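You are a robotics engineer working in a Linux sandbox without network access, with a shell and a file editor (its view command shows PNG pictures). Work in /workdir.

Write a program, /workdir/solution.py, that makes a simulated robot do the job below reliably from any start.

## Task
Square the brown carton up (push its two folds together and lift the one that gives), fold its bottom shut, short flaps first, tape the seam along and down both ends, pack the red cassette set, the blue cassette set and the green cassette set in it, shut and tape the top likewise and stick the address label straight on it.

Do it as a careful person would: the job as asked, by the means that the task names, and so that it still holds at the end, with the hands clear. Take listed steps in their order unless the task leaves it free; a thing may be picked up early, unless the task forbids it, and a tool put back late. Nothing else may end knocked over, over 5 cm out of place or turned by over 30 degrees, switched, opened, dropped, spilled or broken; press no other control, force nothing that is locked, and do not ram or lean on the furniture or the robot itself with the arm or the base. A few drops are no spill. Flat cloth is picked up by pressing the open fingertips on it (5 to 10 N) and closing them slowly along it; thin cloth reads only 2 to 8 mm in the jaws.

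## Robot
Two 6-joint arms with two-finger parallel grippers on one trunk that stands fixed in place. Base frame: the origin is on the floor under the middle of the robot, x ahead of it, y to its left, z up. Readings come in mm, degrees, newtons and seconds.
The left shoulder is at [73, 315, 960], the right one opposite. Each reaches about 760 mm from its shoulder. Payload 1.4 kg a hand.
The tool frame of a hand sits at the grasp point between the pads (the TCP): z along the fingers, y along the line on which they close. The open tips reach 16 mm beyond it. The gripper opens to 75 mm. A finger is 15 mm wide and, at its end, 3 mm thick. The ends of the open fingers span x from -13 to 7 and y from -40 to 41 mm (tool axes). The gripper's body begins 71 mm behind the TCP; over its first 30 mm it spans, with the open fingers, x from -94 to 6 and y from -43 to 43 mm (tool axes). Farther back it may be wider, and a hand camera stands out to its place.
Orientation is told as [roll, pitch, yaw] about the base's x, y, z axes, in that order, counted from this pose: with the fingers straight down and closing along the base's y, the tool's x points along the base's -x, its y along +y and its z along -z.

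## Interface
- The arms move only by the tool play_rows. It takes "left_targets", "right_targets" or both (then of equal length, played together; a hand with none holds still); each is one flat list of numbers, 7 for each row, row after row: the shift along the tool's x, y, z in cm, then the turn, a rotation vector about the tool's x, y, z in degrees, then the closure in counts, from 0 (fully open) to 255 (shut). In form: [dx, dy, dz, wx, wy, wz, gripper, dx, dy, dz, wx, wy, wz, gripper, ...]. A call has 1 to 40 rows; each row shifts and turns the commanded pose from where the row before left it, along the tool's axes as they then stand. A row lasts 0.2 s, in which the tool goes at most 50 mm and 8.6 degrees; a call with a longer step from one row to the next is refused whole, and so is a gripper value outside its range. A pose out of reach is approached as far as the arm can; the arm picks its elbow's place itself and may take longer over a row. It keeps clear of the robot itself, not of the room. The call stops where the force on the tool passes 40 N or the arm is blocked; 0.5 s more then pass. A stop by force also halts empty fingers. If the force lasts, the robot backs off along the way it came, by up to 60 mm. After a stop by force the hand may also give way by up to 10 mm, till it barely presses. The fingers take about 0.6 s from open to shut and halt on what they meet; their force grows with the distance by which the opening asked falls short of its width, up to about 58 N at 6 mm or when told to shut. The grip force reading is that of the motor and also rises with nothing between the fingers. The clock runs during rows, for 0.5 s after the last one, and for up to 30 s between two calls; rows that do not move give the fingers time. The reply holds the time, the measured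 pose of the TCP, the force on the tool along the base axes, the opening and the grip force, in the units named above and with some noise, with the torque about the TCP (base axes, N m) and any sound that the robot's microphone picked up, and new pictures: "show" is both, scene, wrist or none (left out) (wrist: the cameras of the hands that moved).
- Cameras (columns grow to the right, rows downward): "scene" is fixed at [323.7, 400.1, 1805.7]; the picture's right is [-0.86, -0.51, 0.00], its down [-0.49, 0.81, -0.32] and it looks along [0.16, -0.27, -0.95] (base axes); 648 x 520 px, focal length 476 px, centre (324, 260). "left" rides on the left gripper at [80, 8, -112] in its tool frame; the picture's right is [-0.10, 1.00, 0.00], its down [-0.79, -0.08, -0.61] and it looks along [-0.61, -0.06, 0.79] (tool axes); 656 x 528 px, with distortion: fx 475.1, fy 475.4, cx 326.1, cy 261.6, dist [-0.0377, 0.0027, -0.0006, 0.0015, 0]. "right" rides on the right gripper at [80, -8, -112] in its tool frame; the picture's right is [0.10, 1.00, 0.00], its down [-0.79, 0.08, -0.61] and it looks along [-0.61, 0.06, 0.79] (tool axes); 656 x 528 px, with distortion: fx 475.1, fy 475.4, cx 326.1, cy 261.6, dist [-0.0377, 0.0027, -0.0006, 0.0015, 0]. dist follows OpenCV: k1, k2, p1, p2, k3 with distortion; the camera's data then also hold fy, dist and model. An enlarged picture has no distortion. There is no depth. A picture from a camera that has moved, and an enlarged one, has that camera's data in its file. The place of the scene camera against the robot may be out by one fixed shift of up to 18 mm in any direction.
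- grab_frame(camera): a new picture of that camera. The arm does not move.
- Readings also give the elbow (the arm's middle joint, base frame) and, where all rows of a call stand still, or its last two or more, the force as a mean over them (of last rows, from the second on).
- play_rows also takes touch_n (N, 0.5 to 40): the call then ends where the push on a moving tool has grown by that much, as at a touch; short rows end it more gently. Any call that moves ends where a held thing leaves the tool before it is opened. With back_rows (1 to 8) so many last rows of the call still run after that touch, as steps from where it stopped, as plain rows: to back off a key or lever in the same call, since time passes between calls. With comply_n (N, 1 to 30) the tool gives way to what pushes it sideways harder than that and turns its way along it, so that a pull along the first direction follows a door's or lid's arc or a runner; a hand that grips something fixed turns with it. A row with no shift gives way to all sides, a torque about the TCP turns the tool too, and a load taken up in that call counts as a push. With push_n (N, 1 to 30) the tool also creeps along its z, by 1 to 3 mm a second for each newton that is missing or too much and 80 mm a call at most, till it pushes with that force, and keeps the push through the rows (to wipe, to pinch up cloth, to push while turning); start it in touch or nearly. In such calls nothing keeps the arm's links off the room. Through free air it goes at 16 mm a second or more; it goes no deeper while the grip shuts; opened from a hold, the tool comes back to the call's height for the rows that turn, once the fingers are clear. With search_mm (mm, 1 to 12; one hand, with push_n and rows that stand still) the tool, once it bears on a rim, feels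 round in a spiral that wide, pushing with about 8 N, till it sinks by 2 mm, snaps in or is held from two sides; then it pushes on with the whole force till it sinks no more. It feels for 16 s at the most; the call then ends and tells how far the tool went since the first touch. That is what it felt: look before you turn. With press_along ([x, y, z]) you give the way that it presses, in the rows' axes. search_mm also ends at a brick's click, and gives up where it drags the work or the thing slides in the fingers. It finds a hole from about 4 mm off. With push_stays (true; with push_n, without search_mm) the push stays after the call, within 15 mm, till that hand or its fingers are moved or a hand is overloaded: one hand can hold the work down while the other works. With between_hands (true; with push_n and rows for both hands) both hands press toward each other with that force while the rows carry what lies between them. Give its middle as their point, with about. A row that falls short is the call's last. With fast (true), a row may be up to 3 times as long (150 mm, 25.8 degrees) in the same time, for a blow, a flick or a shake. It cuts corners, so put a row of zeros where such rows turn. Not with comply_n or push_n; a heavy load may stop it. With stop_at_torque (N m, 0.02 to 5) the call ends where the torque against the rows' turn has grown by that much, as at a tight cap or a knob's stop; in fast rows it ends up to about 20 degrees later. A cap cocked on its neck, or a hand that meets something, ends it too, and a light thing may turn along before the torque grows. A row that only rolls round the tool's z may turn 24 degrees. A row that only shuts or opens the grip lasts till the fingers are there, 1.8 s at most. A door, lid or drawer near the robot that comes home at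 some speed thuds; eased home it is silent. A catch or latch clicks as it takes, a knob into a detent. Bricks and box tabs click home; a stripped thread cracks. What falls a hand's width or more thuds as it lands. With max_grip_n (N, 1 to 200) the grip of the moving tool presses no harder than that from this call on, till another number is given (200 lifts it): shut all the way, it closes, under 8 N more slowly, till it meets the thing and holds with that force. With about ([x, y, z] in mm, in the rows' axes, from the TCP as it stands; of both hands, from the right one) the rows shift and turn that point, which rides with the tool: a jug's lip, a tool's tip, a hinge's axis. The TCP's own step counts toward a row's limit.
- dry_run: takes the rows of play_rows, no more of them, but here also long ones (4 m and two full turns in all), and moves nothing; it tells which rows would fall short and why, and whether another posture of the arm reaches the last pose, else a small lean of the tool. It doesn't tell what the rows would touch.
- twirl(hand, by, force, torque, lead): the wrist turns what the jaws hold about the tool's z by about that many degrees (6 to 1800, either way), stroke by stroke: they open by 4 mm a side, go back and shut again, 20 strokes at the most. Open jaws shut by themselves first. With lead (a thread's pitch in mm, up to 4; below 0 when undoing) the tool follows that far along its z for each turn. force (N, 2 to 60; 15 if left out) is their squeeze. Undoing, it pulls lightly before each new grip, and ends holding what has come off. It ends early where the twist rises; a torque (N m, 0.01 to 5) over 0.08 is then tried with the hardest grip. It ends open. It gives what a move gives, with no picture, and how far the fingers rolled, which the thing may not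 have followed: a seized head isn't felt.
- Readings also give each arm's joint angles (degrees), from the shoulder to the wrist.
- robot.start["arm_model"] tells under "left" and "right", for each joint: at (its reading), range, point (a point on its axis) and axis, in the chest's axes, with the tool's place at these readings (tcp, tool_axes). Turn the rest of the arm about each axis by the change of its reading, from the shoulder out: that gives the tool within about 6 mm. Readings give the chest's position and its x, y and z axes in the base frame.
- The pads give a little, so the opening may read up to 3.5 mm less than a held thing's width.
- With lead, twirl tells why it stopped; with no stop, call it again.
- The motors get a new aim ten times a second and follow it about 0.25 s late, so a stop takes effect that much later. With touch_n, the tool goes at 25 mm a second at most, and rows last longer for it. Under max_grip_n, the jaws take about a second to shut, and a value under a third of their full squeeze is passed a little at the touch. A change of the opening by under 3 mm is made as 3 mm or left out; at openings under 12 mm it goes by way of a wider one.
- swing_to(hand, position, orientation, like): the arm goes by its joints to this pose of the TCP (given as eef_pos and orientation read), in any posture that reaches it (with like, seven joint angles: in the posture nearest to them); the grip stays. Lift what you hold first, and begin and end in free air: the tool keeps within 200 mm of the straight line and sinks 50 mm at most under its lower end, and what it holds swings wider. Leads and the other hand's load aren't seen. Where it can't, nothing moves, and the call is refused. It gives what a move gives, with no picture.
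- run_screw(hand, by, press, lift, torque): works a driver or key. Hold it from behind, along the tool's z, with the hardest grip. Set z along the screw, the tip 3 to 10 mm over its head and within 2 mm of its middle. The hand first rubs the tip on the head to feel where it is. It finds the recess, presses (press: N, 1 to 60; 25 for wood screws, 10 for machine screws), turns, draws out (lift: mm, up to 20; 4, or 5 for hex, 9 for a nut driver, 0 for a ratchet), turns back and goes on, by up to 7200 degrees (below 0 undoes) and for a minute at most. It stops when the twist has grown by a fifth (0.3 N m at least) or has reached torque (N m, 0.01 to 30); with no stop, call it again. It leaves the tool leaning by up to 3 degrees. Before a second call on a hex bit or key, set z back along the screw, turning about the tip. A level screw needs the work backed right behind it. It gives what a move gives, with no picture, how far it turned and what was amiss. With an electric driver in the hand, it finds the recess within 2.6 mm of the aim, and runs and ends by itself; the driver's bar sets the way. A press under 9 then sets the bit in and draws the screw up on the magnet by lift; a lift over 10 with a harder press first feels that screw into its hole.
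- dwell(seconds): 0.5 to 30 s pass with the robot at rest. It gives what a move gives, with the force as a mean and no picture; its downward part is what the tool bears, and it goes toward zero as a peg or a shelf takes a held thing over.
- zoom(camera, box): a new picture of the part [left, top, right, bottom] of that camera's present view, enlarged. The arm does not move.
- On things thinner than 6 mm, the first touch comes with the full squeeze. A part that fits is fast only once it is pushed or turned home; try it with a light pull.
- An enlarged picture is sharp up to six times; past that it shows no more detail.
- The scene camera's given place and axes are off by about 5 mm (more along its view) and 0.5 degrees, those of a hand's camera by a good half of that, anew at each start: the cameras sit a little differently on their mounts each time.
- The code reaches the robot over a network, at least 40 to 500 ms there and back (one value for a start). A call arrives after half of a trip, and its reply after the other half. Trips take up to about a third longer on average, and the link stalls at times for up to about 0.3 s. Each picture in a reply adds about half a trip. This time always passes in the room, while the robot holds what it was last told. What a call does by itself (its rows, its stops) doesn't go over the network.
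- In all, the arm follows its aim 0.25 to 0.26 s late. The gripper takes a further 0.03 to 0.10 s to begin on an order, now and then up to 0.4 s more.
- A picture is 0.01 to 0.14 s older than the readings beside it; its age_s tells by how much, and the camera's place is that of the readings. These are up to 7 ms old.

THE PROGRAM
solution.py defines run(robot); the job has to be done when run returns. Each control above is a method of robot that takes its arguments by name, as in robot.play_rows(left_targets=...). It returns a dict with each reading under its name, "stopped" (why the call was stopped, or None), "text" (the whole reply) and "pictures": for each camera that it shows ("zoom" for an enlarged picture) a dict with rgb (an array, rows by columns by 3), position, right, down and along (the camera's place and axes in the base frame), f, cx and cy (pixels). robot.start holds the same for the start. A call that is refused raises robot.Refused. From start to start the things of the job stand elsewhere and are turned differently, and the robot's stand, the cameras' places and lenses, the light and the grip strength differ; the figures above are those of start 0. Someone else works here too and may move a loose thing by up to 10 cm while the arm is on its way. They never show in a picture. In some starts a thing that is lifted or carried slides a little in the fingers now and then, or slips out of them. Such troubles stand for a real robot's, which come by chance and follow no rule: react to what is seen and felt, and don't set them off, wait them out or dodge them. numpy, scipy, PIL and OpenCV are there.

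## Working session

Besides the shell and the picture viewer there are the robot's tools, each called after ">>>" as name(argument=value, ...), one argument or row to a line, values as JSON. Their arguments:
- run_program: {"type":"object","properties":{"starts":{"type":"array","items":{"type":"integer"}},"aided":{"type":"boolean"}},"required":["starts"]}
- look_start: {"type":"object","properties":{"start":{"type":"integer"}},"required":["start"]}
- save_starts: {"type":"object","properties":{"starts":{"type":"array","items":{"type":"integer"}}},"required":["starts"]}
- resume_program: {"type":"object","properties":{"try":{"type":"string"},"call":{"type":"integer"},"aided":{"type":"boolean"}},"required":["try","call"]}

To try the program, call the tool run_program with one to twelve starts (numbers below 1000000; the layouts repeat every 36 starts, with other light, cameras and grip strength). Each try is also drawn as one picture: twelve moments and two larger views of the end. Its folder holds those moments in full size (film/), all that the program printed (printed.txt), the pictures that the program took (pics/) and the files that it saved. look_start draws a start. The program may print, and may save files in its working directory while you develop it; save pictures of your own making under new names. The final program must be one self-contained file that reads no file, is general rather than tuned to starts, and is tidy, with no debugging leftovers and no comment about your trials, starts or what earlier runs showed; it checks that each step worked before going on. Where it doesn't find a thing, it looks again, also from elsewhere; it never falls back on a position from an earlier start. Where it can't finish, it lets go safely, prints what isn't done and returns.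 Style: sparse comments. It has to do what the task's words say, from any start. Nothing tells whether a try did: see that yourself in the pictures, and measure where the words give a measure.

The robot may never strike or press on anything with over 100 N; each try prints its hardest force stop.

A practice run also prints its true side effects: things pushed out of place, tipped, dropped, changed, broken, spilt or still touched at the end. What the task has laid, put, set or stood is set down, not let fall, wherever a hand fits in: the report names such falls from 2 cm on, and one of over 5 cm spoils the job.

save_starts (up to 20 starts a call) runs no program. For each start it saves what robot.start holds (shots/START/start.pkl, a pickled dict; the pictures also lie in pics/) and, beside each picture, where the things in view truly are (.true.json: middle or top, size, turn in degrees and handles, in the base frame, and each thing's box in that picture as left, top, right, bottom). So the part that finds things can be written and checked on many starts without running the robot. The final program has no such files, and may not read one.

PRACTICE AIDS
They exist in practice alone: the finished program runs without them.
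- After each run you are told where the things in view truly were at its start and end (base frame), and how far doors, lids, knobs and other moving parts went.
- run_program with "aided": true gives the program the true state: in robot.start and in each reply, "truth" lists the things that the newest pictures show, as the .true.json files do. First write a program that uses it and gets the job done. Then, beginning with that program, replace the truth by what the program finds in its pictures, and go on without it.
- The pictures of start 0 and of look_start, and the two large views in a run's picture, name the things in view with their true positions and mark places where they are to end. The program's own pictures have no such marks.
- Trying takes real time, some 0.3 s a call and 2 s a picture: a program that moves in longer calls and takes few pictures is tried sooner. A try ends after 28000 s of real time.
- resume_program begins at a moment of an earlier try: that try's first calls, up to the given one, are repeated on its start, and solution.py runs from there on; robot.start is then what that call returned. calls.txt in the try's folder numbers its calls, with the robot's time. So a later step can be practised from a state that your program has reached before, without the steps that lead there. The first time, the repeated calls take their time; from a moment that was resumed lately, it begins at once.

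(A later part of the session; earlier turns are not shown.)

```bash
cd /workdir; cat src/motion.py
```

```text
class Trouble(Exception):
    """A step did not work."""


class Blocked(Trouble):
    """An arm was stopped on its way."""


class NoWay(Trouble):
    """An arm has no free way to its place."""


class Slipped(Trouble):
    """A held thing has left the fingers."""


def glide(a, b, speed=30.0, turn=6.0, about=None, steps=None):
    """Poses along the straight way from pose a to pose b; about is the tool point that goes straight."""
    about = np.zeros(3) if about is None else about
    w = rotvec(a[1].T @ b[1])
    pa, pb = a[0] + a[1] @ about, b[0] + b[1] @ about
    far = max(np.linalg.norm(pb - pa), np.linalg.norm(b[0] - a[0]))
    n = steps or int(max(1, np.ceil(far / speed), np.ceil(np.linalg.norm(w) / turn)))
    path = []
    for t in np.arange(1, n + 1) / n:
        R = a[1] @ from_rotvec(w * t)
        path.append((pa + (pb - pa) * t - R @ about, R))
    return path


def through(stops, speed=30.0, turn=6.0, about=None):
    return [pose for ends in zip(stops, stops[1:]) for pose in glide(*ends, speed, turn, about)]


def holding(pose, grip):
    return pose[0] + pose[1] @ grip[0], pose[1] @ grip[1]


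def repeated(Rs, count):
    return np.repeat(Rs[:, None], count, 1)


def first_good(options, tests, enough):
    """The first option that scores enough in all the tests, else the one that does best; and its score."""
    chosen, best = None, -np.inf
    for option in options:
        score = enough
        for test in tests:
            if score > best:
                score = min(score, test(option))
        if score > best:
            chosen, best = option, score
        if best >= enough:
            break
    return chosen, best


def parked(side):
    return forward(side, vec(-40, -5, 88, 75, 90, 0))[:2]


def shifted(side, pose, d):
    """The pose shifted by d, or by as much of that as the arm reaches with ease."""
    ps = pose[0] + np.outer((1, 0.75, 0.5, 0.25), d)
    return ps[np.argmax(np.minimum(inverse(side, ps, pose[1])[1], 4))], pose[1]


def counts(width):
    return int(np.clip(255 * (1 - width / 75), 0, 255))


class Arms:
    """Keeps the commanded poses of both hands and plays paths on them."""

    def __init__(self, robot):
        self.robot = robot
        self.reply = robot.start
        self.trim = {s: np.zeros(6) for s in SIDES}
        self.weight = {s: None for s in SIDES}
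        self.aim = {s: self.pose(s) for s in SIDES}
        self.command = {s: self.told(s) for s in SIDES}
        self.closure = {s: 0 if self.opening(s) > 70 else 255 for s in SIDES}
        self.load = {s: None for s in SIDES}
        self.random = np.random.default_rng(0)
        self.heard = []

    def resume(self):
        """Takes the hands' aims from where they are."""
        self.aim = {s: self.pose(s) for s in SIDES}

    def told(self, side):
        return np.array(self.reply[side + '_eef_pos']), from_rpy(self.reply[side + '_orientation'])

    def joints(self, side):
        """The true angles of the joints."""
        q = read_joints(side, *self.told(side)) + ZERO[side]
        return q + droop(side, q, self.weight[side])

    def pose(self, side):
        return forward(side, self.joints(side))[:2]

    def opening(self, side):
        return self.reply[side + '_opening']

    def force(self, side):
        return np.array(self.reply.get(side + '_mean force', self.reply[side + '_wrist_force']))

    def borne(self, side, p, R, *closure):
        """The pose to ask for so that the hand with its load comes to (p, R)."""
        q = inverse(side, p, R)[0]
        sag = 0 if self.weight[side] is None else yielding(side, q, *self.weight[side])
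        return *read_pose(side, q - droop(side, q, self.weight[side]) - ZERO[side] + sag + self.trim[side]), *closure

    def rows(self, side, path):
        p0, R0 = self.command[side]
        rows = []
        for p, R, *closure in path:
            if closure:
                self.closure[side] = closure[0]
            rows += [*(R0.T @ (p - p0) / 10), *rotvec(R0.T @ R), self.closure[side]]
            p0, R0 = p, R
        return [float(v) for v in rows]

    def refine(self, paths):
        """Splits the steps that are too long for one row."""
        fine, last = {s: [] for s in paths}, dict(self.command)
        for row in zip(*paths.values()):
            steps = max(len(glide(last[s], pose, 48, 8.3)) for s, pose in zip(paths, row))
            for s, pose in zip(paths, row):
                fine[s] += glide(last[s], pose, steps=steps)[:-1] + [pose]
                last[s] = pose
        return fine

    def play(self, paths, **options):
        """Plays {side: poses} together; returns why it stopped early, or None."""
        count = max(len(p) for p in paths.values())
        paths = {s: list(p) + [p[-1] if p else self.aim[s]] * (count - len(p)) for s, p in paths.items()}
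        todo, self.heard, alarms = {s: [self.borne(s, *pose) for pose in p] for s, p in paths.items()}, [], 0
        while any(todo.values()):
            todo = self.refine(todo)
            stopped = self.send({s: p[:40] for s, p in todo.items()}, options)
            lost = re.search(r'row (\d+) \((\w+) hand\): the held thing left', stopped or '')
            if stopped:
                note('STOP', self.reply['time'], stopped)
                self.aim.update({s: self.pose(s) for s in paths})
            if lost and (alarms == 3 or not self.still_holds(lost[2])):
                raise Slipped('a thing keeps slipping out of the fingers')
            if stopped and not lost:
                return stopped
            todo, alarms = {s: p[int(lost[1]) - 1 if lost else 40:] for s, p in todo.items()}, alarms + bool(lost)
        self.aim.update({s: p[-1][:2] for s, p in paths.items()})
        return None

    def send(self, paths, options):
        self.reply = self.robot.play_rows(**{s + '_targets': self.rows(s, p) for s, p in paths.items()}, **options)
        text, stopped = self.reply['text'], self.reply['stopped']
        self.heard += re.findall(r'\w+', ' '.join(re.findall('heard:(.*)', text)))
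        short = re.findall(r'short by ([\d.]+) mm and ([\d.]+) degrees', text)
        amiss = 'would meet' in text or any(float(far) > 6 or float(turn) > 3 for far, turn in short)
        if 'out of reach' in text: note('REACH', text.partition('out of reach')[2][:160].replace('\n', ' '))
        for side in SIDES if stopped else paths:
            self.command[side] = self.told(side) if stopped or amiss else paths[side][-1][:2]
        return stopped or ('out of reach' if amiss else None)

    def still_holds(self, side):
        """Lets the fingers come to rest and returns whether something is between them."""
        for _ in range(4):
            width, self.reply = self.opening(side), self.robot.dwell(seconds=1)
            if width - self.opening(side) < 1:
                break
        note('holds?', self.opening(side))
        return self.opening(side) > 1.5

    def work(self, paths, **options):
        if self.play(paths, **options) and self.reply['stopped']:
            raise Blocked('a hand is held up at its work')

    def follow(self, side, path, **options):
        """Plays a path through free air, and makes up for it if the arm then stands off its aim."""
        self.trim[side] = np.zeros(6)
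        stopped = self.play({side: path}, **options)
        if not stopped and np.abs(self.posture(side) - self.joints(side)).max() > (1.6 if self.weight[side] is None else 4):
            note('resync', side, self.posture(side) - self.joints(side))
            self.command[side] = self.borne(side, *self.pose(side))
            stopped = self.play({side: path[-1:] * 2})
        return stopped

    def level(self, side):
        """In free air: trims the joints until they read as they are meant to."""
        for _ in range(2):
            self.trim[side] = self.trim[side] + self.posture(side) - self.joints(side)
            self.play({side: [self.aim[side]] * 2})

    def move(self, side, p, R=None, speed=30.0, turn=6.0, about=None, rest=0, **options):
        goal = (np.array(p, float), self.aim[side][1] if R is None else R)
        return self.play({side: glide(self.aim[side], goal, speed, turn, about) + [goal] * rest}, **options)

    def shift(self, side, d, **options):
        return self.move(side, self.aim[side][0] + d, **options)

    def grip(self, side, width, **options):
        self.closure[side] = counts(width)
        self.play({side: [self.aim[side]]}, **options)
        return self.opening(side)

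    def hold(self, side, balls, weight=0.0, at=None):
        """Notes what the hand carries: balls round it, and its weight and where that acts, in the tool's axes."""
        self.load[side], self.weight[side] = balls, (Z * weight, at) if weight else None

    def posture(self, side):
        return inverse(side, *self.aim[side])[0]

    def width(self, side):
        return max(self.opening(side), 75 * (1 - self.closure[side] / 255))

    def balls(self, side):
        return arm_balls(side, self.posture(side), self.width(side), self.load[side])

    def clearance(self, side, q, blocks, other=True):
        balls = arm_balls(side, q, self.width(side), self.load[side])
        clear = np.minimum(gap(balls, blocks), gap_to_self(balls))
        return np.minimum(clear, gap_between(balls, self.balls(OTHER[side]))) if other else clear

    def route(self, side, goal, blocks, margin=25.0):
        """Postures from here to the goal between which the joints can turn evenly without a knock."""
        start = np.clip(self.posture(side), *(LIMITS + (3, -3)).T + ZERO[side])
        ends = np.clip(self.clearance(side, np.array([start, goal]), blocks) - 3, -50, margin)
        tcp = forward(side, np.array([start, goal]))[0]

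        def free(a, b, wanted=margin):
            q = np.linspace(a, b, int(np.abs(a - b).max() / 2.5) + 2)
            p = forward(side, q)[0]
            need = np.minimum(wanted, (ends + 0.2 * norm(p[:, None] - tcp)).min(-1))
            return (self.clearance(side, q, blocks) >= need).all()

        if free(start, goal):
            return [start, goal]
        trees = [[start]], [[goal]]
        for pose, tree in zip((self.aim[side], forward(side, goal)), trees):
            outs = pose[0] + np.outer((60, 150, 0, 80, 120), Z) - np.outer((0, 0, 80, 80, 30), pose[1][:, 2])
            outs = [q for q, room in zip(*inverse(side, outs, pose[1])) if room > 4]
            roomy = [q for q in outs if free(tree[0][0], q)]
            tree += [[tree[0][0], q] for q in roomy or [q for q in outs if free(tree[0][0], q, 8)]]
        pairs = sorted(itertools.product(*trees), key=lambda t: len(t[0]) + len(t[1]))
        for a, b in pairs:
            if free(a[-1], b[-1]):
                return a + b[::-1]
        for attempt in range(400):
            q = (start + goal) / 2 + vec(0, -20, -10, 0, 0, 0) + self.random.normal(0, 12 + attempt / 10, 6)
            q = np.clip(q, LIMITS[:, 0] + 8, LIMITS[:, 1] - 8)
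            q[2] = max(q[2], 55)
            if self.clearance(side, q, blocks) < margin or norm(inverse(side, *forward(side, q)[:2])[0] - q) > 1:
                continue
            reached = []
            for tree in trees:
                branch = next((b for b in tree[:12] if free(b[-1], q)), None)
                if branch is not None:
                    reached.append(branch)
                    tree.append(branch + [q])
            if len(reached) == 2:
                return reached[0] + [q] + reached[1][::-1]
        raise NoWay(f'the {side} arm has no free way')

    def travel_path(self, side, p, R, blocks, speed=42.0, turn=7.5, margin=25.0):
        goal, room = inverse(side, np.array(p, float), R)
        if room < 0 or self.clearance(side, goal, blocks) < -3:
            raise NoWay(f'the {side} arm cannot get to its place')
        stops = self.route(side, goal, blocks, margin)
        q = np.concatenate([np.linspace(a, b, 60) for a, b in zip(stops, stops[1:])])
        ps, Rs, _ = forward(side, q)
        cost = np.maximum.reduce([norm(np.diff(ps, axis=0)) / speed, np.abs(np.diff(q, axis=0)).max(-1) / 12,
                                  norm(rotvec(np.swapaxes(Rs[:-1], 1, 2) @ Rs[1:])) / turn])
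        cost = np.concatenate([[0], np.cumsum(cost + 1e-6)])
        at = np.linspace(0, cost[-1], int(cost[-1]) + 2)
        at = np.insert(at, -1, at[-1] - 0.3 * at[1])
        return list(zip(*forward(side, np.column_stack([np.interp(at, cost, j) for j in q.T]))[:2]))

    def travel(self, side, p, R, blocks, margin=25.0):
        for _ in range(3):
            if not self.follow(side, self.travel_path(side, p, R, blocks, margin=margin)) or norm(self.pose(side)[0] - p) < 12:
                return
        raise Blocked(f'the {side} arm is held up on its way')

    def reach(self, side, p, R, blocks):
        """Travels to a pose, with the other arm parked if it is in the way."""
        try:
            self.travel(side, p, R, blocks)
        except NoWay:
            self.park(OTHER[side], blocks)
            self.travel(side, p, R, blocks)

    def score(self, side, p, R, width, blocks, touched=(), other=True, load=None):
        """How good paths (last but one axis of p) are: joint room and clearance, capped where ample."""
        q, room = inverse(side, p, R)
        score = np.minimum(room.min(-1), 15) - 30 * (np.abs(np.diff(q, axis=-2)) > 120).any((-1, -2))
        for part in np.array_split(np.flatnonzero(score > -5), 1 + room.size // 400):
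            balls = arm_balls(side, q[part], width, load)
            clear = np.minimum(gap(balls, blocks), gap_to_self(balls))
            clear = np.minimum(clear, gap(arm_balls(side, q[part], width, tips=False), touched) + 6)
            if other:
                clear = np.minimum(clear, gap_between(balls, self.balls(OTHER[side])) - 4)
            score[part] = np.minimum(score[part], clear.min(-1) * 0.75)
        return score

    def pair(self, plans, widths=(0, 0), count=30):
        """Of each hand's (scores, positions, axes), the best two paths on which the arms stay apart, and their score."""
        tops = [np.argsort(-plans[s][0])[:count] for s in SIDES]
        moments = np.unique(np.r_[1, np.linspace(0, plans['left'][1].shape[1] - 1, 7)].astype(int))
        left, right = (arm_balls(s, inverse(s, *(x[top][:, moments] for x in plans[s][1:]))[0], width)
                       for s, top, width in zip(SIDES, tops, widths))
        apart = np.array([gap_between(balls, right).min(-1) for balls in left])
        scores = [plans[s][0][top] for s, top in zip(SIDES, tops)]
        total = np.minimum(np.minimum.outer(*scores), (apart - 6) / 2)
        best = np.unravel_index(np.argmax(total + 0.05 * np.add.outer(*scores)), total.shape)
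        return total[best], {s: (plans[s][1][top[i]], plans[s][2][top[i]]) for s, top, i in zip(SIDES, tops, best)}

    def lag(self, side, at=TIP):
        (p, R), (aim, axes) = self.pose(side), self.aim[side]
        return aim + axes @ at - p - R @ at

    def feel(self, side, way, far, step=5.0, at=TIP):
        """Creeps along way until the tool's point at stays behind; returns where that point is, or None."""
        free = self.lag(side, at) @ way
        for _ in range(int(np.ceil(far / step))):
            self.shift(side, way * step, speed=step / 2)
            if self.reply['stopped'] or self.lag(side, at) @ way - free > 2.5:
                p, R = self.pose(side)
                return p + R @ at
        return None

    def park(self, side, blocks):
        try:
            self.travel(side, *parked(side), blocks)
        except NoWay:
            self.travel(side, *parked(side), blocks, margin=8)

    def point(self, side, at=TIP):
        p, R = self.pose(side)
        return p + R @ at

    def settle(self, side, goal, at=TIP, within=0.8, mask=1.0):
        """Corrects the command until the tool's point at reads as goal."""
        for _ in range(4):
            miss = (goal - self.point(side, at)) * mask
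            if norm(miss) < within:
                break
            self.shift(side, miss * min(1.0, 8 / norm(miss)), speed=4)

    def travel_both(self, goals, widths, blocks):
        """Brings both hands to their goals, one after the other, in an order that leaves room."""
        self.closure = {s: counts(width) for s, width in zip(SIDES, widths)}
        if any(self.opening(s) > width + 10 for s, width in zip(SIDES, widths)):
            self.play({s: [self.aim[s]] for s in SIDES})
        for first in (*SIDES, None):
            if first is None:
                first = 'left'
                self.park('right', blocks)
            home = self.aim[first]
            try:
                path = self.travel_path(first, *goals[first], blocks)
                self.aim[first] = goals[first]
                self.travel_path(OTHER[first], *goals[OTHER[first]], blocks)
            except NoWay:
                continue
            finally:
                self.aim[first] = home
            if self.follow(first, path):
                self.travel(first, *goals[first], blocks)
            return self.travel(OTHER[first], *goals[OTHER[first]], blocks)
        raise NoWay('the arms cannot both get to their places')
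```

```bash
cd /workdir; cat pc.py; sed -n 350,412p runs/099_start186/calls.txt | tr '\n' ';'; echo; ls runs/099_start186/pics | grep png | sed -n '60,140p' | tr '\n' ' '
```

```text
from tools import *
# pc.py COLS W RUN:call,call ... : pictures taken at these calls
import re
ims=[]
for spec in sys.argv[3:]:
    run,calls=spec.split(':'); d='runs/'+run
    pics=sorted((f for f in glob.glob(d+'/pics/*.png') if not os.path.basename(f).startswith('000')),key=lambda f:int(os.path.basename(f).split('_')[0]))
    takes=[int(l.split()[0]) for l in open(d+'/calls.txt') if l.split()[-1] in ('zoom','grab_frame')]
    for c in map(int,calls.split(',')):
        k=min(range(len(takes)),key=lambda i:abs(takes[i]-c))
        im=(255*(np.array(Image.open(pics[k]).convert('RGB'))/255.)**.7).astype(np.uint8); cv2.putText(im,f'{run[-2:]} #{takes[k]}',(4,22),0,.8,(255,255,0),2); ims.append(im)
grid(ims,int(sys.argv[1]),int(sys.argv[2]))
350 617.0 s grab_frame;351 618.3 s dwell;352 618.5 s grab_frame;353 618.7 s zoom;354 624.0 s play_rows;355 625.2 s dwell;356 625.4 s grab_frame;357 625.6 s zoom;358 626.9 s play_rows;359 628.4 s play_rows;360 629.3 s play_rows;361 630.2 s play_rows;362 632.3 s play_rows;363 633.8 s play_rows;364 635.6 s play_rows;365 639.4 s play_rows;366 640.5 s play_rows;367 641.5 s play_rows;368 643.6 s play_rows;369 644.8 s dwell;370 645.0 s grab_frame;371 645.3 s zoom;372 649.5 s play_rows;373 650.6 s dwell;374 650.8 s grab_frame;375 654.3 s play_rows;376 656.8 s play_rows;377 657.7 s play_rows;378 660.2 s play_rows;379 663.7 s play_rows;380 665.6 s play_rows;381 666.5 s play_rows;382 668.4 s play_rows;383 670.9 s play_rows;384 672.2 s play_rows;385 679.1 s play_rows;386 680.6 s play_rows;387 683.3 s play_rows;388 690.5 s play_rows;389 692.1 s play_rows;390 695.8 s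 play_rows;391 697.5 s play_rows;392 698.3 s play_rows;393 700.0 s play_rows;394 704.0 s play_rows;395 707.9 s play_rows;396 710.4 s play_rows;397 711.9 s play_rows;398 715.1 s play_rows;399 719.8 s play_rows;400 721.4 s dwell;401 722.5 s play_rows;402 728.8 s play_rows;403 732.2 s play_rows;404 733.4 s dwell;405 733.5 s grab_frame;406 734.8 s dwell;407 735.0 s grab_frame;408 735.2 s zoom;409 739.4 s play_rows;410 743.0 s play_rows;411 744.1 s dwell;412 744.4 s grab_frame;
216_zoom.png 219_left.png 220_zoom.png 225_left.png 227_right.png 228_zoom.png 276_left.png 278_right.png 279_zoom.png 280_zoom.png 281_zoom.png 284_left.png 285_zoom.png 291_left.png 293_right.png 294_zoom.png 314_left.png 316_right.png 317_zoom.png 322_right.png 323_zoom.png 339_left.png 341_right.png 342_zoom.png 346_left.png 349_right.png 350_zoom.png 357_left.png 359_right.png 360_zoom.png 365_left.png 367_right.png 368_zoom.png 393_left.png 395_right.png 396_zoom.png 400_right.png 401_zoom.png 414_left.png 415_zoom.png 418_left.png 452_left.png 454_right.png 455_zoom.png 459_left.png 461_right.png 462_zoom.png 466_left.png 468_right.png 469_zoom.png 472_left.png 474_right.png 475_zoom.png 486_left.png 488_right.png 489_zoom.png 490_zoom.png 491_zoom.png 494_left.png 495_zoom.png 498_right.png 499_zoom.png 503_right.png 504_zoom.png 507_right.png 508_zoom.png 511_right.png 512_zoom.png 515_right.png 516_zoom.png 524_left.png 526_right.png 527_zoom.png 528_zoom.png 530_zoom.png 533_left.png 534_zoom.png 537_right.png 538_zoom.png 541_right.png 542_zoom.png 
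```

```bash
cd /workdir; python3 pc.py 3 520 099_start186:374,405,407,408,412,371
```

```text
(no output)
```

View /tmp/m.png

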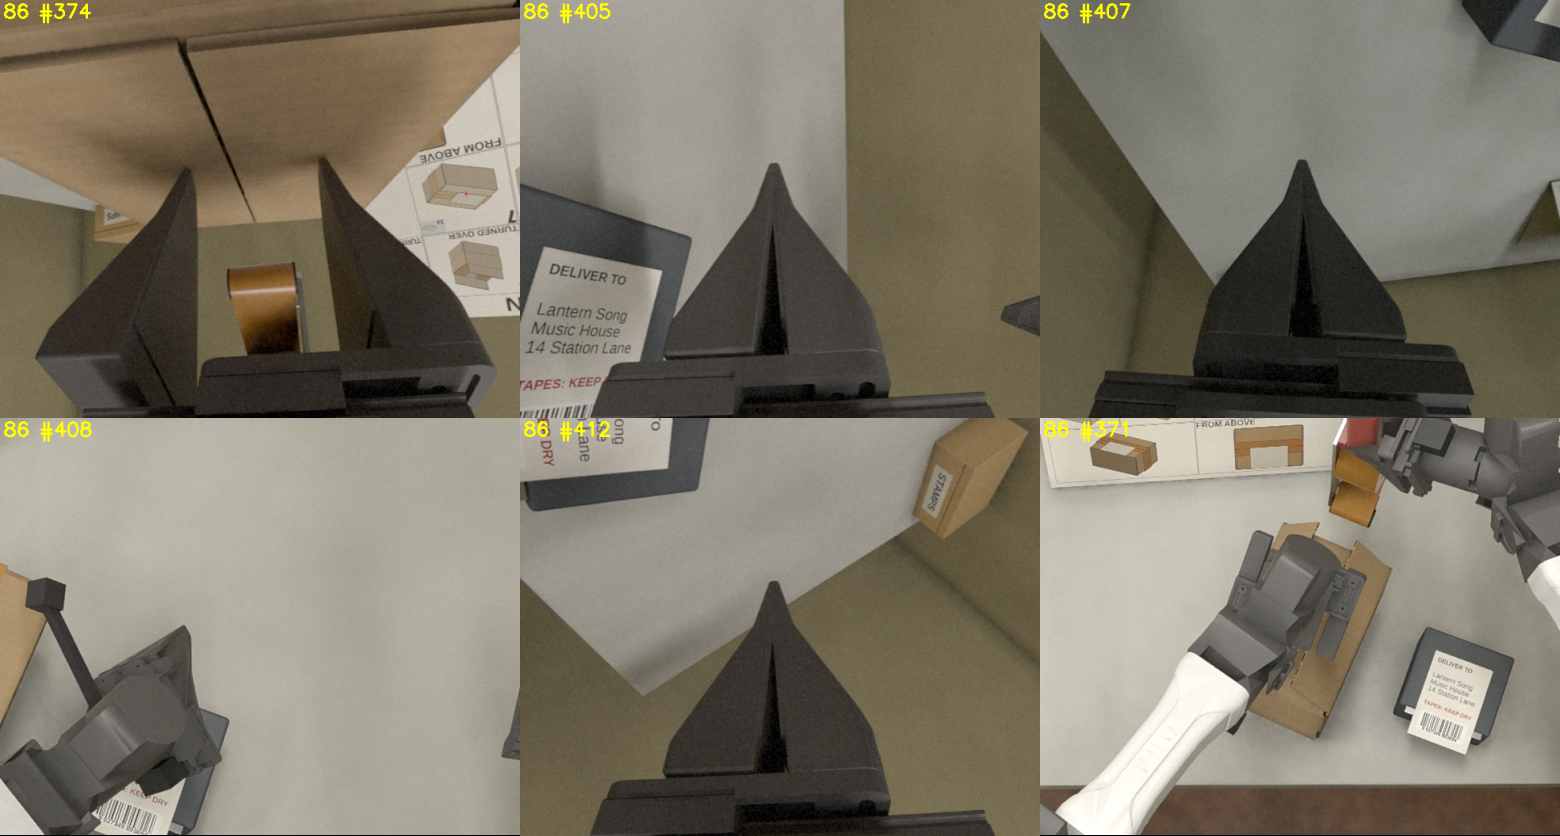

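View /workdir/runs/099_start188/film.png

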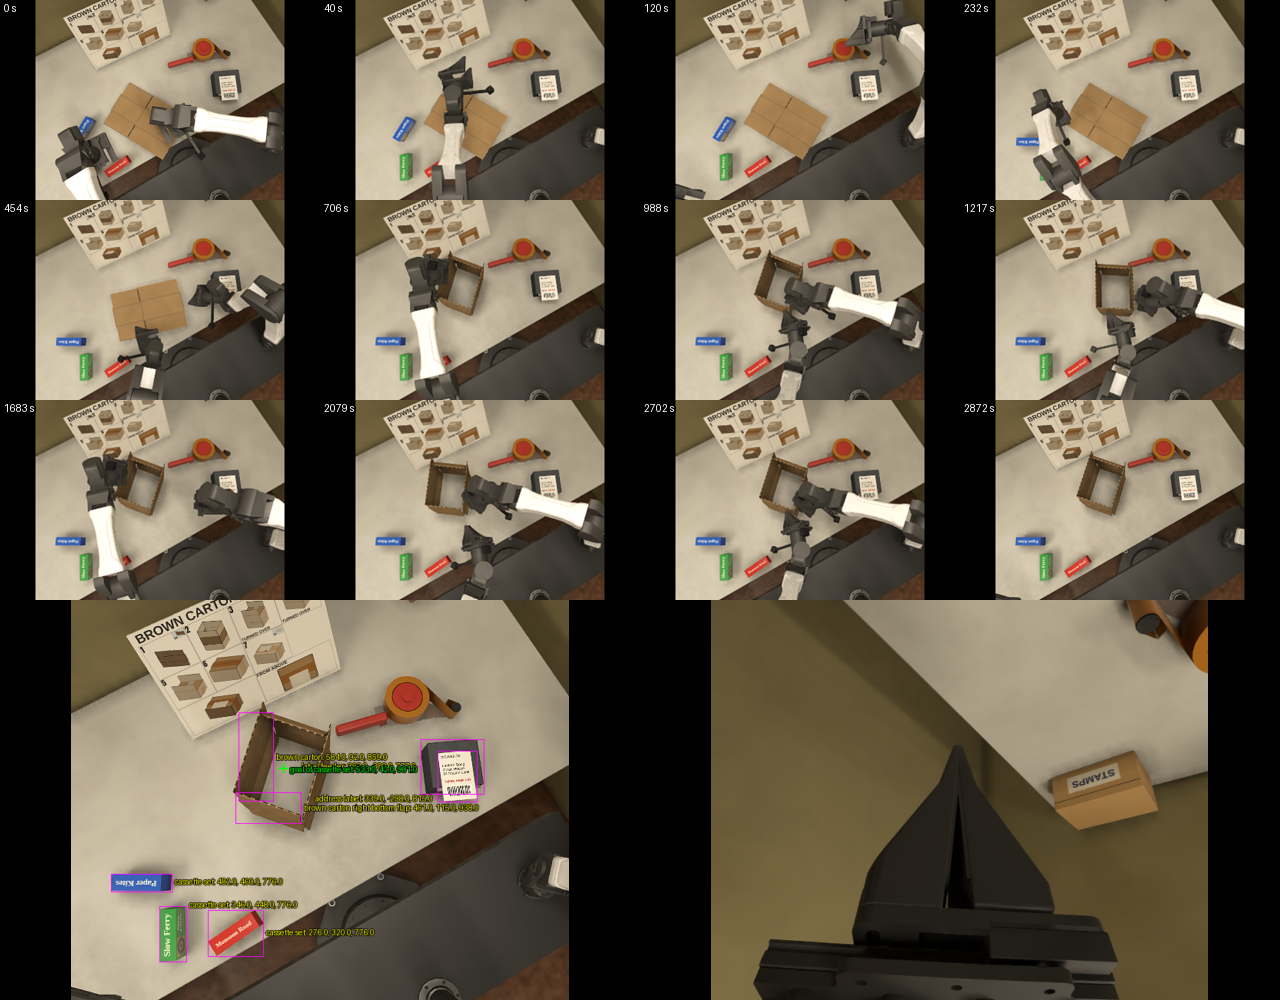

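View /workdir/runs/099_start181/film.png

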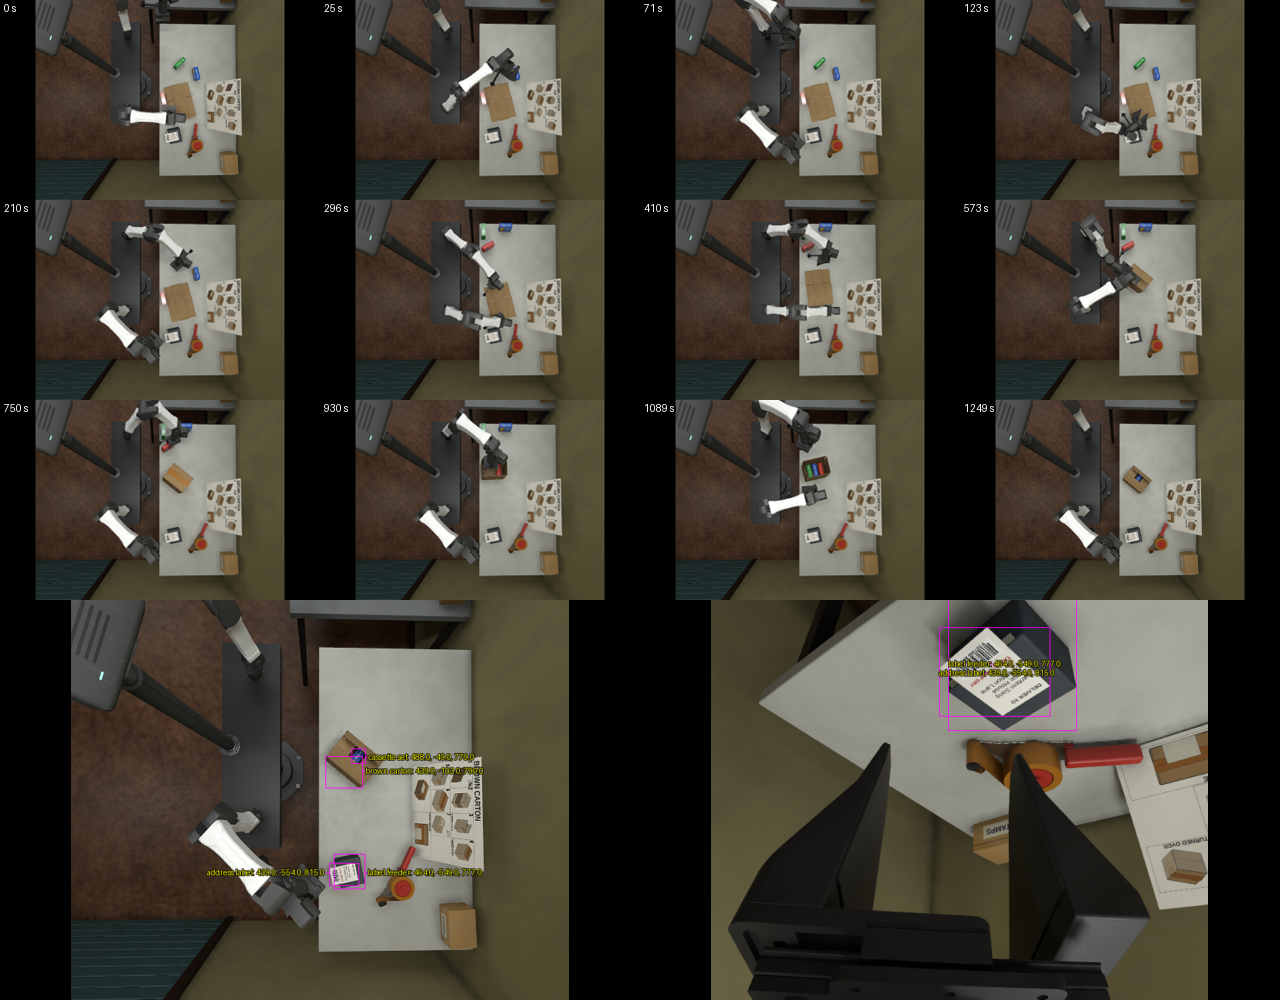

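```bash
cd /workdir; cat src/shut.py; for s in 180 182; do echo; echo == $s; awk '$2>1240' runs/099_start$s/calls.txt | awk '{printf "%s:%s:%s ", $1,$2,substr($4,1,1)}' | tail -c 2600; done
```

```text
CREASE = 160.0, 390.0
FAR, NEAR, FIRST, SECOND = FLAPS
FAR_FINGER = vec(0, -39, 16)


def poke(box, flap, angles, radius, along):
    """Where a fingertip bears on a flap at these angles, and the force that it takes."""
    angles = np.asarray(angles, float)
    push = -box.flap_axes(flap, angles)[..., 0] * (CREASE[flap[0]] / radius * np.clip(angles / 15, 0, 1))[:, None]
    return box.on_flap(flap, angles, radius, along, 4), push


def tip_path(side, tips, forces, Rs, at=TIP):
    return [braced(side, t - R @ at, R, f, at) for t, f, R in zip(tips, forces, np.broadcast_to(Rs, (len(tips), 3, 3)))]


def tip_plan(a, side, tips, Rs, blocks, touched, width=0, at=TIP, other=False):
    Rs = repeated(Rs, len(tips)) if Rs.ndim == 3 else Rs
    ps = tips - Rs @ at
    return a.score(side, ps, Rs, width, blocks, touched, other), ps, Rs


def carton_parts(box):
    return [box.body(False)] + [box.flap(f) for f in FLAPS]


def parts(b):
    """The things on the table, with the carton as its body and its four flaps."""
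    return b.blocks('carton') + carton_parts(b.box)


def pinch(b, side, p, R):
    b.a.closure[side] = counts(36)
    b.a.reach(side, p - R[:, 2] * 60, R, parts(b))
    b.a.move(side, p, R, speed=15)
    b.a.grip(side, 0, max_grip_n=30)


def unpinch(a, side, p, R):
    a.move(side, p, R, speed=8)
    a.grip(side, 22)
    a.shift(side, -R[:, 2] * 60, speed=15)


def bearing_down(side, ps, Rs):
    return [braced(side, p, R, -Z * 2, np.zeros(3)) for p, R in zip(ps, Rs)]


def straddle_plan(a, box, blocks):
    """The open left hand leads the near short flap down; the open right hand follows on the far one and spans both."""
    length, across = box.axes.T[:2]
    lead = vec(-12, 0, 8, 15, 22, 30, 38, 45, 52, 60, 70, 80, 90, 100, 100, 100, 100)
    trail = vec(-12, 0, 9, 18, 27, 35, 42, 47, 51, 55, 58, 60, 62, 65, 76, 87, 97)
    ways = {'left': (*poke(box, NEAR, lead, np.interp(lead, (0, 60), (58, 42)), 0), frame(length * sin(54) - Z * cos(54), across), TIP),
            'right': (*poke(box, FAR, trail, 62.5, -25), rot(length, np.interp(trail, (0, 97), (35, 17))) @ frame(-Z, -length), FAR_FINGER)}
    around = blocks + [box.flap(f) for f in LONG]
    score = min(tip_plan(a, s, tips, np.broadcast_to(Rs, (1, len(tips), 3, 3)), around, [], 75, at)[0][0] for s, (tips, _, Rs, at) in ways.items())
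    return score, {s: tip_path(s, *way) for s, way in ways.items()}


def first_plan(a, box, blocks):
    """The best way for the left hand to pinch the first long flap's near end and fold it: score, positions, axes and the flap's angles.

    Low over the table the wrist has more room if the fingers dip against the flap, which a light carton bears less well."""
    box, t = box.but(folds=(95, 95, *box.folds[2:])), np.linspace(0, 1, 13)
    dip, along, radius, lean, last = np.array(list(itertools.product((0, 6, 12), (82, 88, 93), (56, 46), (70, 76), (75, 70))), float).T[..., None]
    angles = min(box.folds[2], 40) + (last - min(box.folds[2], 40)) * t
    ps, Rs = box.on_flap(FIRST, angles, radius, along), box.flap_axes(FIRST, angles) @ rot(X, 180 - lean) @ rot(Z, -90) @ rot(X, dip * t)
    around, near = blocks + [box.flap(SECOND)], [box.body(False)] + [box.flap(f) for f in SHORT]
    score = np.minimum(a.score('left', ps[:, ::3], Rs[:, ::3], 6, around, near, False), a.score('left', *approach(ps, Rs), 36, around + near, other=False))
    awkward = (75 - last) / 4 + (along > 90) * 1.5 + dip * (0.15 if box.under.min() > 45 else 0.5)
    return best_path((np.minimum(score, 7) - awkward[:, 0], ps, Rs, angles))


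def second_plan(a, box, blocks, angles, left):
    """The path on which the shut right hand pushes the second long flap, as near the left hand's poses as leaves room, and its forces."""
    leans, options = hands(bearing(box.axes[:, 1]) + vec(0, 15, 30), (30, 42), (0, 30)), []
    balls = arm_balls('left', inverse('left', *left)[0], 6)
    for along in (-60, -52, -44):
        tips, forces = poke(box, SECOND, angles, 60, along)
        score, ps, Rs = tip_plan(a, 'right', tips, leans, blocks, [box.flap(SECOND, angles), box.body(False)])
        apart = gap_between(arm_balls('right', inverse('right', ps, Rs)[0], 0), balls).min(-1)
        options.append((*best_path((np.minimum(np.minimum(score, apart), 9), Rs)), tips, forces))
    score, axes, tips, forces = max(options, key=lambda option: option[0])
    note('second', score, (tips[0] - box.middle) @ box.axes, axes[0].T @ box.axes)
    return tips, forces, axes


def fold_short(b):
    """Pushes both short flaps flat; the right hand stays on them."""
    a, box = b.a, b.box
    length = box.axes[:, 0]
    score, paths = straddle_plan(a, box, b.blocks('carton'))
    note('straddle', score, paths['left'][0][1].T @ box.axes)
    a.travel_both({s: shifted(s, path[0], path[0][1][:, 2] * -50) for s, path in paths.items()}, (75, 75), parts(b))
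    if b.box_moved():
        return False
    a.play({s: glide(a.aim[s], path[0], 15) for s, path in paths.items()})
    a.work(paths)
    for _ in range(4):
        off = (a.point('right') - box.middle) @ length + 1
        note('right', (a.point('right') - box.middle) @ box.axes, 'left', (a.point('left') - box.middle) @ box.axes)
        if abs(off) < 2:
            break
        a.shift('right', -length * off, speed=4)
    spy(b, 'straddled')
    a.shift('left', Z * 15 - length * 15, speed=8)
    a.shift('left', Z * 10 - length * 50)
    b.set_box(box.but(folds=(97, 97, *box.folds[2:])))
    return True


def fold_long(b, straddled):
    """The left hand folds one long flap over the short ones and holds it while the right hand folds the other."""
    a, box, blocks = b.a, b.box, b.blocks('carton')
    across = box.axes[:, 1]
    score, ps, Rs, bends = first_plan(a, box, blocks)
    note('first', score, (ps[0] - box.middle) @ box.axes, Rs[0].T @ box.axes, bends[-1], 'dip', np.degrees(np.arcsin(Rs[-1][:, 2] @ box.flap_axes(FIRST, bends[-1])[:, 0])))
    pinch(b, 'left', ps[0], Rs[0])
    path, (low, high) = bearing_down('left', ps, Rs), np.searchsorted(bends, (42, 66))
    a.play({'left': path[:low + 2]})
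    if straddled:
        a.shift('right', Z * 25 - across * 3, speed=8)
        a.move('right', *shifted('right', a.aim['right'], Z * 64 - across * 27))
    a.work({'left': path[low + 2:] + path[-1:] * 35 + path[high:][::-1]})
    spy(b, 'first')
    b.set_box(box.but(folds=(85, 85, 39, box.folds[3])))
    angles = vec(-18, -8, 0, 7, 15, 22, 27, 32, 36, 41, 46, 52, 60, 69, 78, 86) + min(0, box.folds[3]) * np.linspace(1, 0, 16)
    yielding_at = np.interp(angles, (31, 51), (high, low)).round().astype(int)
    tips, forces, axes = second_plan(a, box, blocks, angles, (ps[yielding_at], Rs[yielding_at]))
    pushing = tip_path('right', tips, forces, axes)
    a.closure['right'] = 255
    a.travel('right', *pushing[0], parts(b))
    holding_back = [braced('left', ps[i], Rs[i], -Z * 2 - f * (0.85, 0.85, 0), np.zeros(3)) for i, f in zip(yielding_at, forces)]
    a.work({'right': pushing + pushing[-1:] * 15, 'left': holding_back})
    spy(b, 'second')
    a.play({'right': list(zip(tips - axes @ TIP, axes))[:3:-1], 'left': holding_back[:-4:-1] + path[low:low + 1]})
    unpinch(a, 'left', ps[max(low - 1, 0)], Rs[max(low - 1, 0)])
    a.shift('right', Z * 40 - across * 20)


def see_flaps(b):
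    states = (85, 85, 39, 44), (85, 85, 30, 0), (55, 55, 10, 10), (15, 15, 0, 0)
    b.see_box((10, 5, 1 + 3 * (b.box.under.max() < 45), 12), [b.box.but(folds=f) for f in states])


def shut(b):
    """Folds the upper end's flaps in, the short ones first, till the long ones stay leaning over them."""
    for _ in range(6):
        if b.box.folds[2:].min() > 28:
            return
        trapped = b.box.folds[2:].max() > 25
        if not trapped:
            square(b)
        elif first_plan(b.a, b.box, b.blocks('carton'))[0] < 0:
            bring_box(b, b.spot)
        if trapped or fold_short(b):
            fold_long(b, not trapped)
            b.set_box(b.box.but(folds=(85, 85, 39, 44)))
        see_flaps(b)
    raise Trouble('the flaps do not stay folded')

== 180
670:1242.3:p 671:1243.5:d 672:1243.8:g 673:1244.1:z 674:1248.2:p 675:1251.2:p 676:1252.4:p 677:1253.5:p 678:1254.7:d 679:1254.9:g 680:1255.2:z 681:1257.3:p 682:1258.2:p 683:1261.4:p 684:1266.0:p 685:1267.7:d 686:1268.6:p 687:1269.5:p 688:1270.6:p 689:1272.8:p 690:1274.1:p 691:1278.8:p 692:1282.7:p 693:1286.1:p 694:1287.3:d 695:1287.5:g 696:1288.8:d 697:1289.0:g 698:1289.4:z 699:1291.2:z 700:1291.5:z 701:1296.6:p 702:1299.6:p 703:1300.7:p 704:1301.8:p 705:1303.0:d 706:1303.2:g 707:1303.5:z 708:1308.4:p 709:1309.6:d 710:1309.8:g 711:1310.1:z 712:1315.3:p 713:1316.6:d 714:1316.8:g 715:1317.2:z 716:1324.3:p 717:1325.4:p 718:1326.6:d 719:1326.8:g 720:1327.2:z 721:1331.1:p 722:1332.3:d 723:1332.5:g 724:1332.8:z 725:1335.6:p 726:1336.5:p 727:1337.9:p 728:1340.0:p 729:1343.6:p 730:1347.0:p 731:1348.4:d 732:1348.6:g 733:1349.9:d 734:1350.1:g 735:1350.4:z 736:1352.9:z 737:1353.2:z 738:1359.3:p 739:1362.4:p 740:1363.5:p 741:1364.6:p 742:1365.8:d 743:1366.0:g 744:1366.4:z 745:1372.0:p 746:1373.2:d 747:1373.4:g 748:1373.8:z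 749:1379.1:p 750:1380.3:d 751:1380.6:g 752:1380.9:z 753:1387.8:p 754:1389.0:d 755:1389.2:g 756:1389.5:z 757:1397.4:p 758:1398.6:d 759:1398.8:g 760:1399.2:z 761:1401.8:p 762:1402.7:p 763:1404.0:p 764:1409.0:p 
== 182
632:1241.7:p 633:1243.3:p 634:1244.8:p 635:1253.7:p 636:1254.7:p 637:1260.3:p 638:1267.5:p 639:1270.8:p 640:1272.0:p 641:1273.2:p 642:1275.1:p 643:1276.3:p 644:1280.9:p 645:1283.1:p 646:1284.4:d 647:1284.7:g 648:1286.2:d 649:1286.7:g 650:1287.1:z 651:1292.3:p 652:1293.7:d 653:1294.0:g 654:1294.5:z 655:1296.8:p 656:1298.5:p 657:1299.5:p 658:1302.7:p 659:1304.3:p 660:1306.9:p 661:1311.6:p 662:1312.9:p 663:1314.2:p 664:1316.4:p 665:1317.7:d 666:1318.1:g 667:1318.6:z 668:1323.0:p 669:1324.3:d 670:1324.7:g 671:1328.3:p 672:1330.9:p 673:1331.9:p 674:1334.6:p 675:1338.3:p 676:1340.3:p 677:1341.3:p 678:1343.6:p 679:1346.1:p 680:1347.5:p 681:1354.7:p 682:1356.3:p 683:1359.2:p 684:1366.7:p 685:1368.4:p 686:1372.1:p 687:1374.4:p 688:1375.5:p 689:1377.4:p 690:1381.5:p 691:1385.5:p 692:1388.0:p 693:1389.5:p 694:1393.3:p 695:1397.7:p 696:1399.5:p 697:1400.8:p 698:1403.8:p 699:1405.3:p 700:1408.8:p 701:1412.4:p 702:1413.7:d 703:1414.0:g 704:1415.5:d 705:1415.8:g 706:1416.4:z 707:1419.5:p 708:1420.8:d 709:1421.1:g 710:1421.7:z 711:1425.9:p 712:1429.9:p 713:1431.1:p 714:1432.3:p 715:1433.7:d 716:1434.0:g 717:1434.5:z 718:1438.2:p 719:1439.2:p 720:1442.6:p 721:1447.3:p 722:1452.7:p 723:1453.7:p 724:1454.1:z 725:1457.9:p 726:1459.2:p 727:1460.4:p 728:1466.8:p 729:1468.1:d 730:1468.5:g 731:1469.0:z 732:1470.9:p 733:1472.2:p 734:1473.4:p 735:1474.8:d 736:1475.1:g 737:1475.6:z 738:1483.5:p 739:1484.6:p 740:1485.9:p 741:1487.1:p 742:1492.6:p 743:1493.8:p 744:1498.2:p 745:1502.9:p 746:1511.9:p 747:1520.8:p 748:1529.7:p 749:1538.5:p 750:1540.3:p 751:1541.6:p 752:1545.7:p 753:1549.0:p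 754:1550.3:d 755:1550.7:g 756:1551.2:z 757:1552.7:p 758:1553.0:z 759:1554.3:p 760:1555.3:p 761:1558.7:p 762:1560.1:p 763:1563.4:p 764:1566.7:p 765:1568.0:d 766:1568.5:g 767:1570.0:d 768:1570.3:g 769:1570.8:z 770:1571.6:z 771:1572.1:z 772:1577.5:p 773:1586.7:p 774:1595.6:p 775:1604.6:p 776:1613.5:p 777:1615.3:p 778:1616.5:p 779:1620.5:p 780:1624.2:p 781:1625.5:d 782:1625.9:g 783:1626.4:z 784:1627.8:p 785:1628.2:z 786:1629.5:p 787:1630.5:p 788:1635.5:p 789:1637.1:p 790:1640.8:p 791:1644.1:p 792:1645.4:d 793:1645.7:g 794:1647.2:d 795:1647.5:g 796:1648.1:z 797:1648.8:z 798:1649.3:z 799:1655.0:p 800:1656.2:p 801:1665.3:p 802:1674.2:p 803:1683.0:p 804:1691.9:p 805:1693.8:p 806:1695.0:p 807:1699.0:p 808:1701.7:p 809:1703.0:d 810:1703.3:g 811:1703.8:z 812:1705.4:p 813:1705.7:z 814:1707.0:p 815:1708.1:p 816:1711.5:p 817:1713.0:p 818:1714.2:p 
```

```bash
cd /workdir; python3 pc.py 4 400 099_start180:679,680,695,697,706,707,710,723 099_start182:716,717,724,730,731,736,755,758; cp /tmp/m.png /tmp/m1.png; awk '$2>615 && $2<1010' runs/099_start188/calls.txt | awk '{printf "%s:%s:%s ", $1,$2,substr($4,1,1)}'
```

```text
388:618.4:p 389:619.5:d 390:619.6:g 391:620.8:d 392:621.0:g 393:621.1:z 394:624.2:p 395:626.2:p 396:627.3:d 397:627.4:g 398:628.6:d 399:628.7:g 400:628.9:z 401:630.7:p 402:634.9:p 403:636.1:p 404:637.1:p 405:640.5:p 406:642.1:p 407:644.3:p 408:647.0:p 409:648.4:p 410:649.4:p 411:657.9:p 412:663.7:p 413:670.6:p 414:673.7:p 415:674.7:p 416:675.7:p 417:677.1:p 418:678.2:p 419:681.9:p 420:684.6:p 421:685.8:d 422:685.9:g 423:687.1:d 424:687.2:g 425:687.4:z 426:699.9:p 427:700.9:p 428:705.1:p 429:706.3:d 430:706.4:g 431:706.6:z 432:711.0:p 433:714.4:p 434:716.4:p 435:718.7:p 436:722.8:p 437:723.9:d 438:724.0:g 439:725.3:d 440:725.4:g 441:725.6:z 442:730.1:p 443:734.2:p 444:735.3:d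 445:735.5:g 446:736.6:d 447:736.8:g 448:736.9:z 449:741.3:p 450:750.0:p 451:751.4:p 452:753.2:p 453:757.8:p 454:761.3:p 455:762.4:d 456:762.5:g 457:763.7:d 458:763.8:g 459:764.0:z 460:768.3:p 461:773.4:p 462:774.5:d 463:774.6:g 464:775.8:d 465:775.9:g 466:776.1:z 467:780.9:p 468:789.1:p 469:791.0:p 470:793.5:p 471:797.0:p 472:798.1:d 473:798.2:g 474:799.4:d 475:799.5:g 476:799.7:z 477:802.7:p 478:804.7:p 479:805.8:d 480:805.9:g 481:807.1:d 482:807.2:g 483:807.4:z 484:809.2:p 485:813.3:p 486:814.5:p 487:815.5:p 488:818.8:p 489:820.4:p 490:822.7:p 491:825.5:p 492:827.0:p 493:828.0:p 494:836.5:p 495:843.3:p 496:850.2:p 497:853.2:p 498:854.3:p 499:855.3:p 500:856.8:p 501:857.8:p 502:861.1:p 503:863.1:p 504:864.3:d 505:864.4:g 506:865.5:d 507:865.7:g 508:865.8:z 509:874.7:p 510:878.4:p 511:879.5:d 512:879.6:g 513:879.8:z 514:884.0:p 515:886.6:p 516:888.5:p 517:890.8:p 518:894.6:p 519:895.8:d 520:895.9:g 521:897.1:d 522:897.2:g 523:897.4:z 524:901.0:p 525:905.8:p 526:906.8:p 527:908.0:d 528:908.1:g 529:909.2:d 530:909.4:g 531:909.5:z 532:913.9:p 533:922.2:p 534:924.1:p 535:928.3:p 536:929.4:p 537:933.1:p 538:934.2:d 539:934.3:g 540:935.5:d 541:935.6:g 542:935.8:z 543:939.1:p 544:941.1:p 545:942.1:p 546:943.2:d 547:943.4:g 548:944.5:d 549:944.7:g 550:944.9:z 551:946.8:p 552:950.9:p 553:951.7:p 554:952.9:p 555:954.0:p 556:957.3:p 557:958.3:p 558:959.7:p 559:961.7:p 560:964.4:p 561:965.8:p 562:966.6:p 563:975.1:p 564:980.9:p 565:987.8:p 566:990.8:p 567:991.9:p 568:992.9:p 569:994.4:p 570:995.5:p 571:999.4:p 572:1001.7:p 573:1002.8:d 574:1002.9:g 575:1004.1:d 576:1004.2:g 577:1004.4:z 
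```

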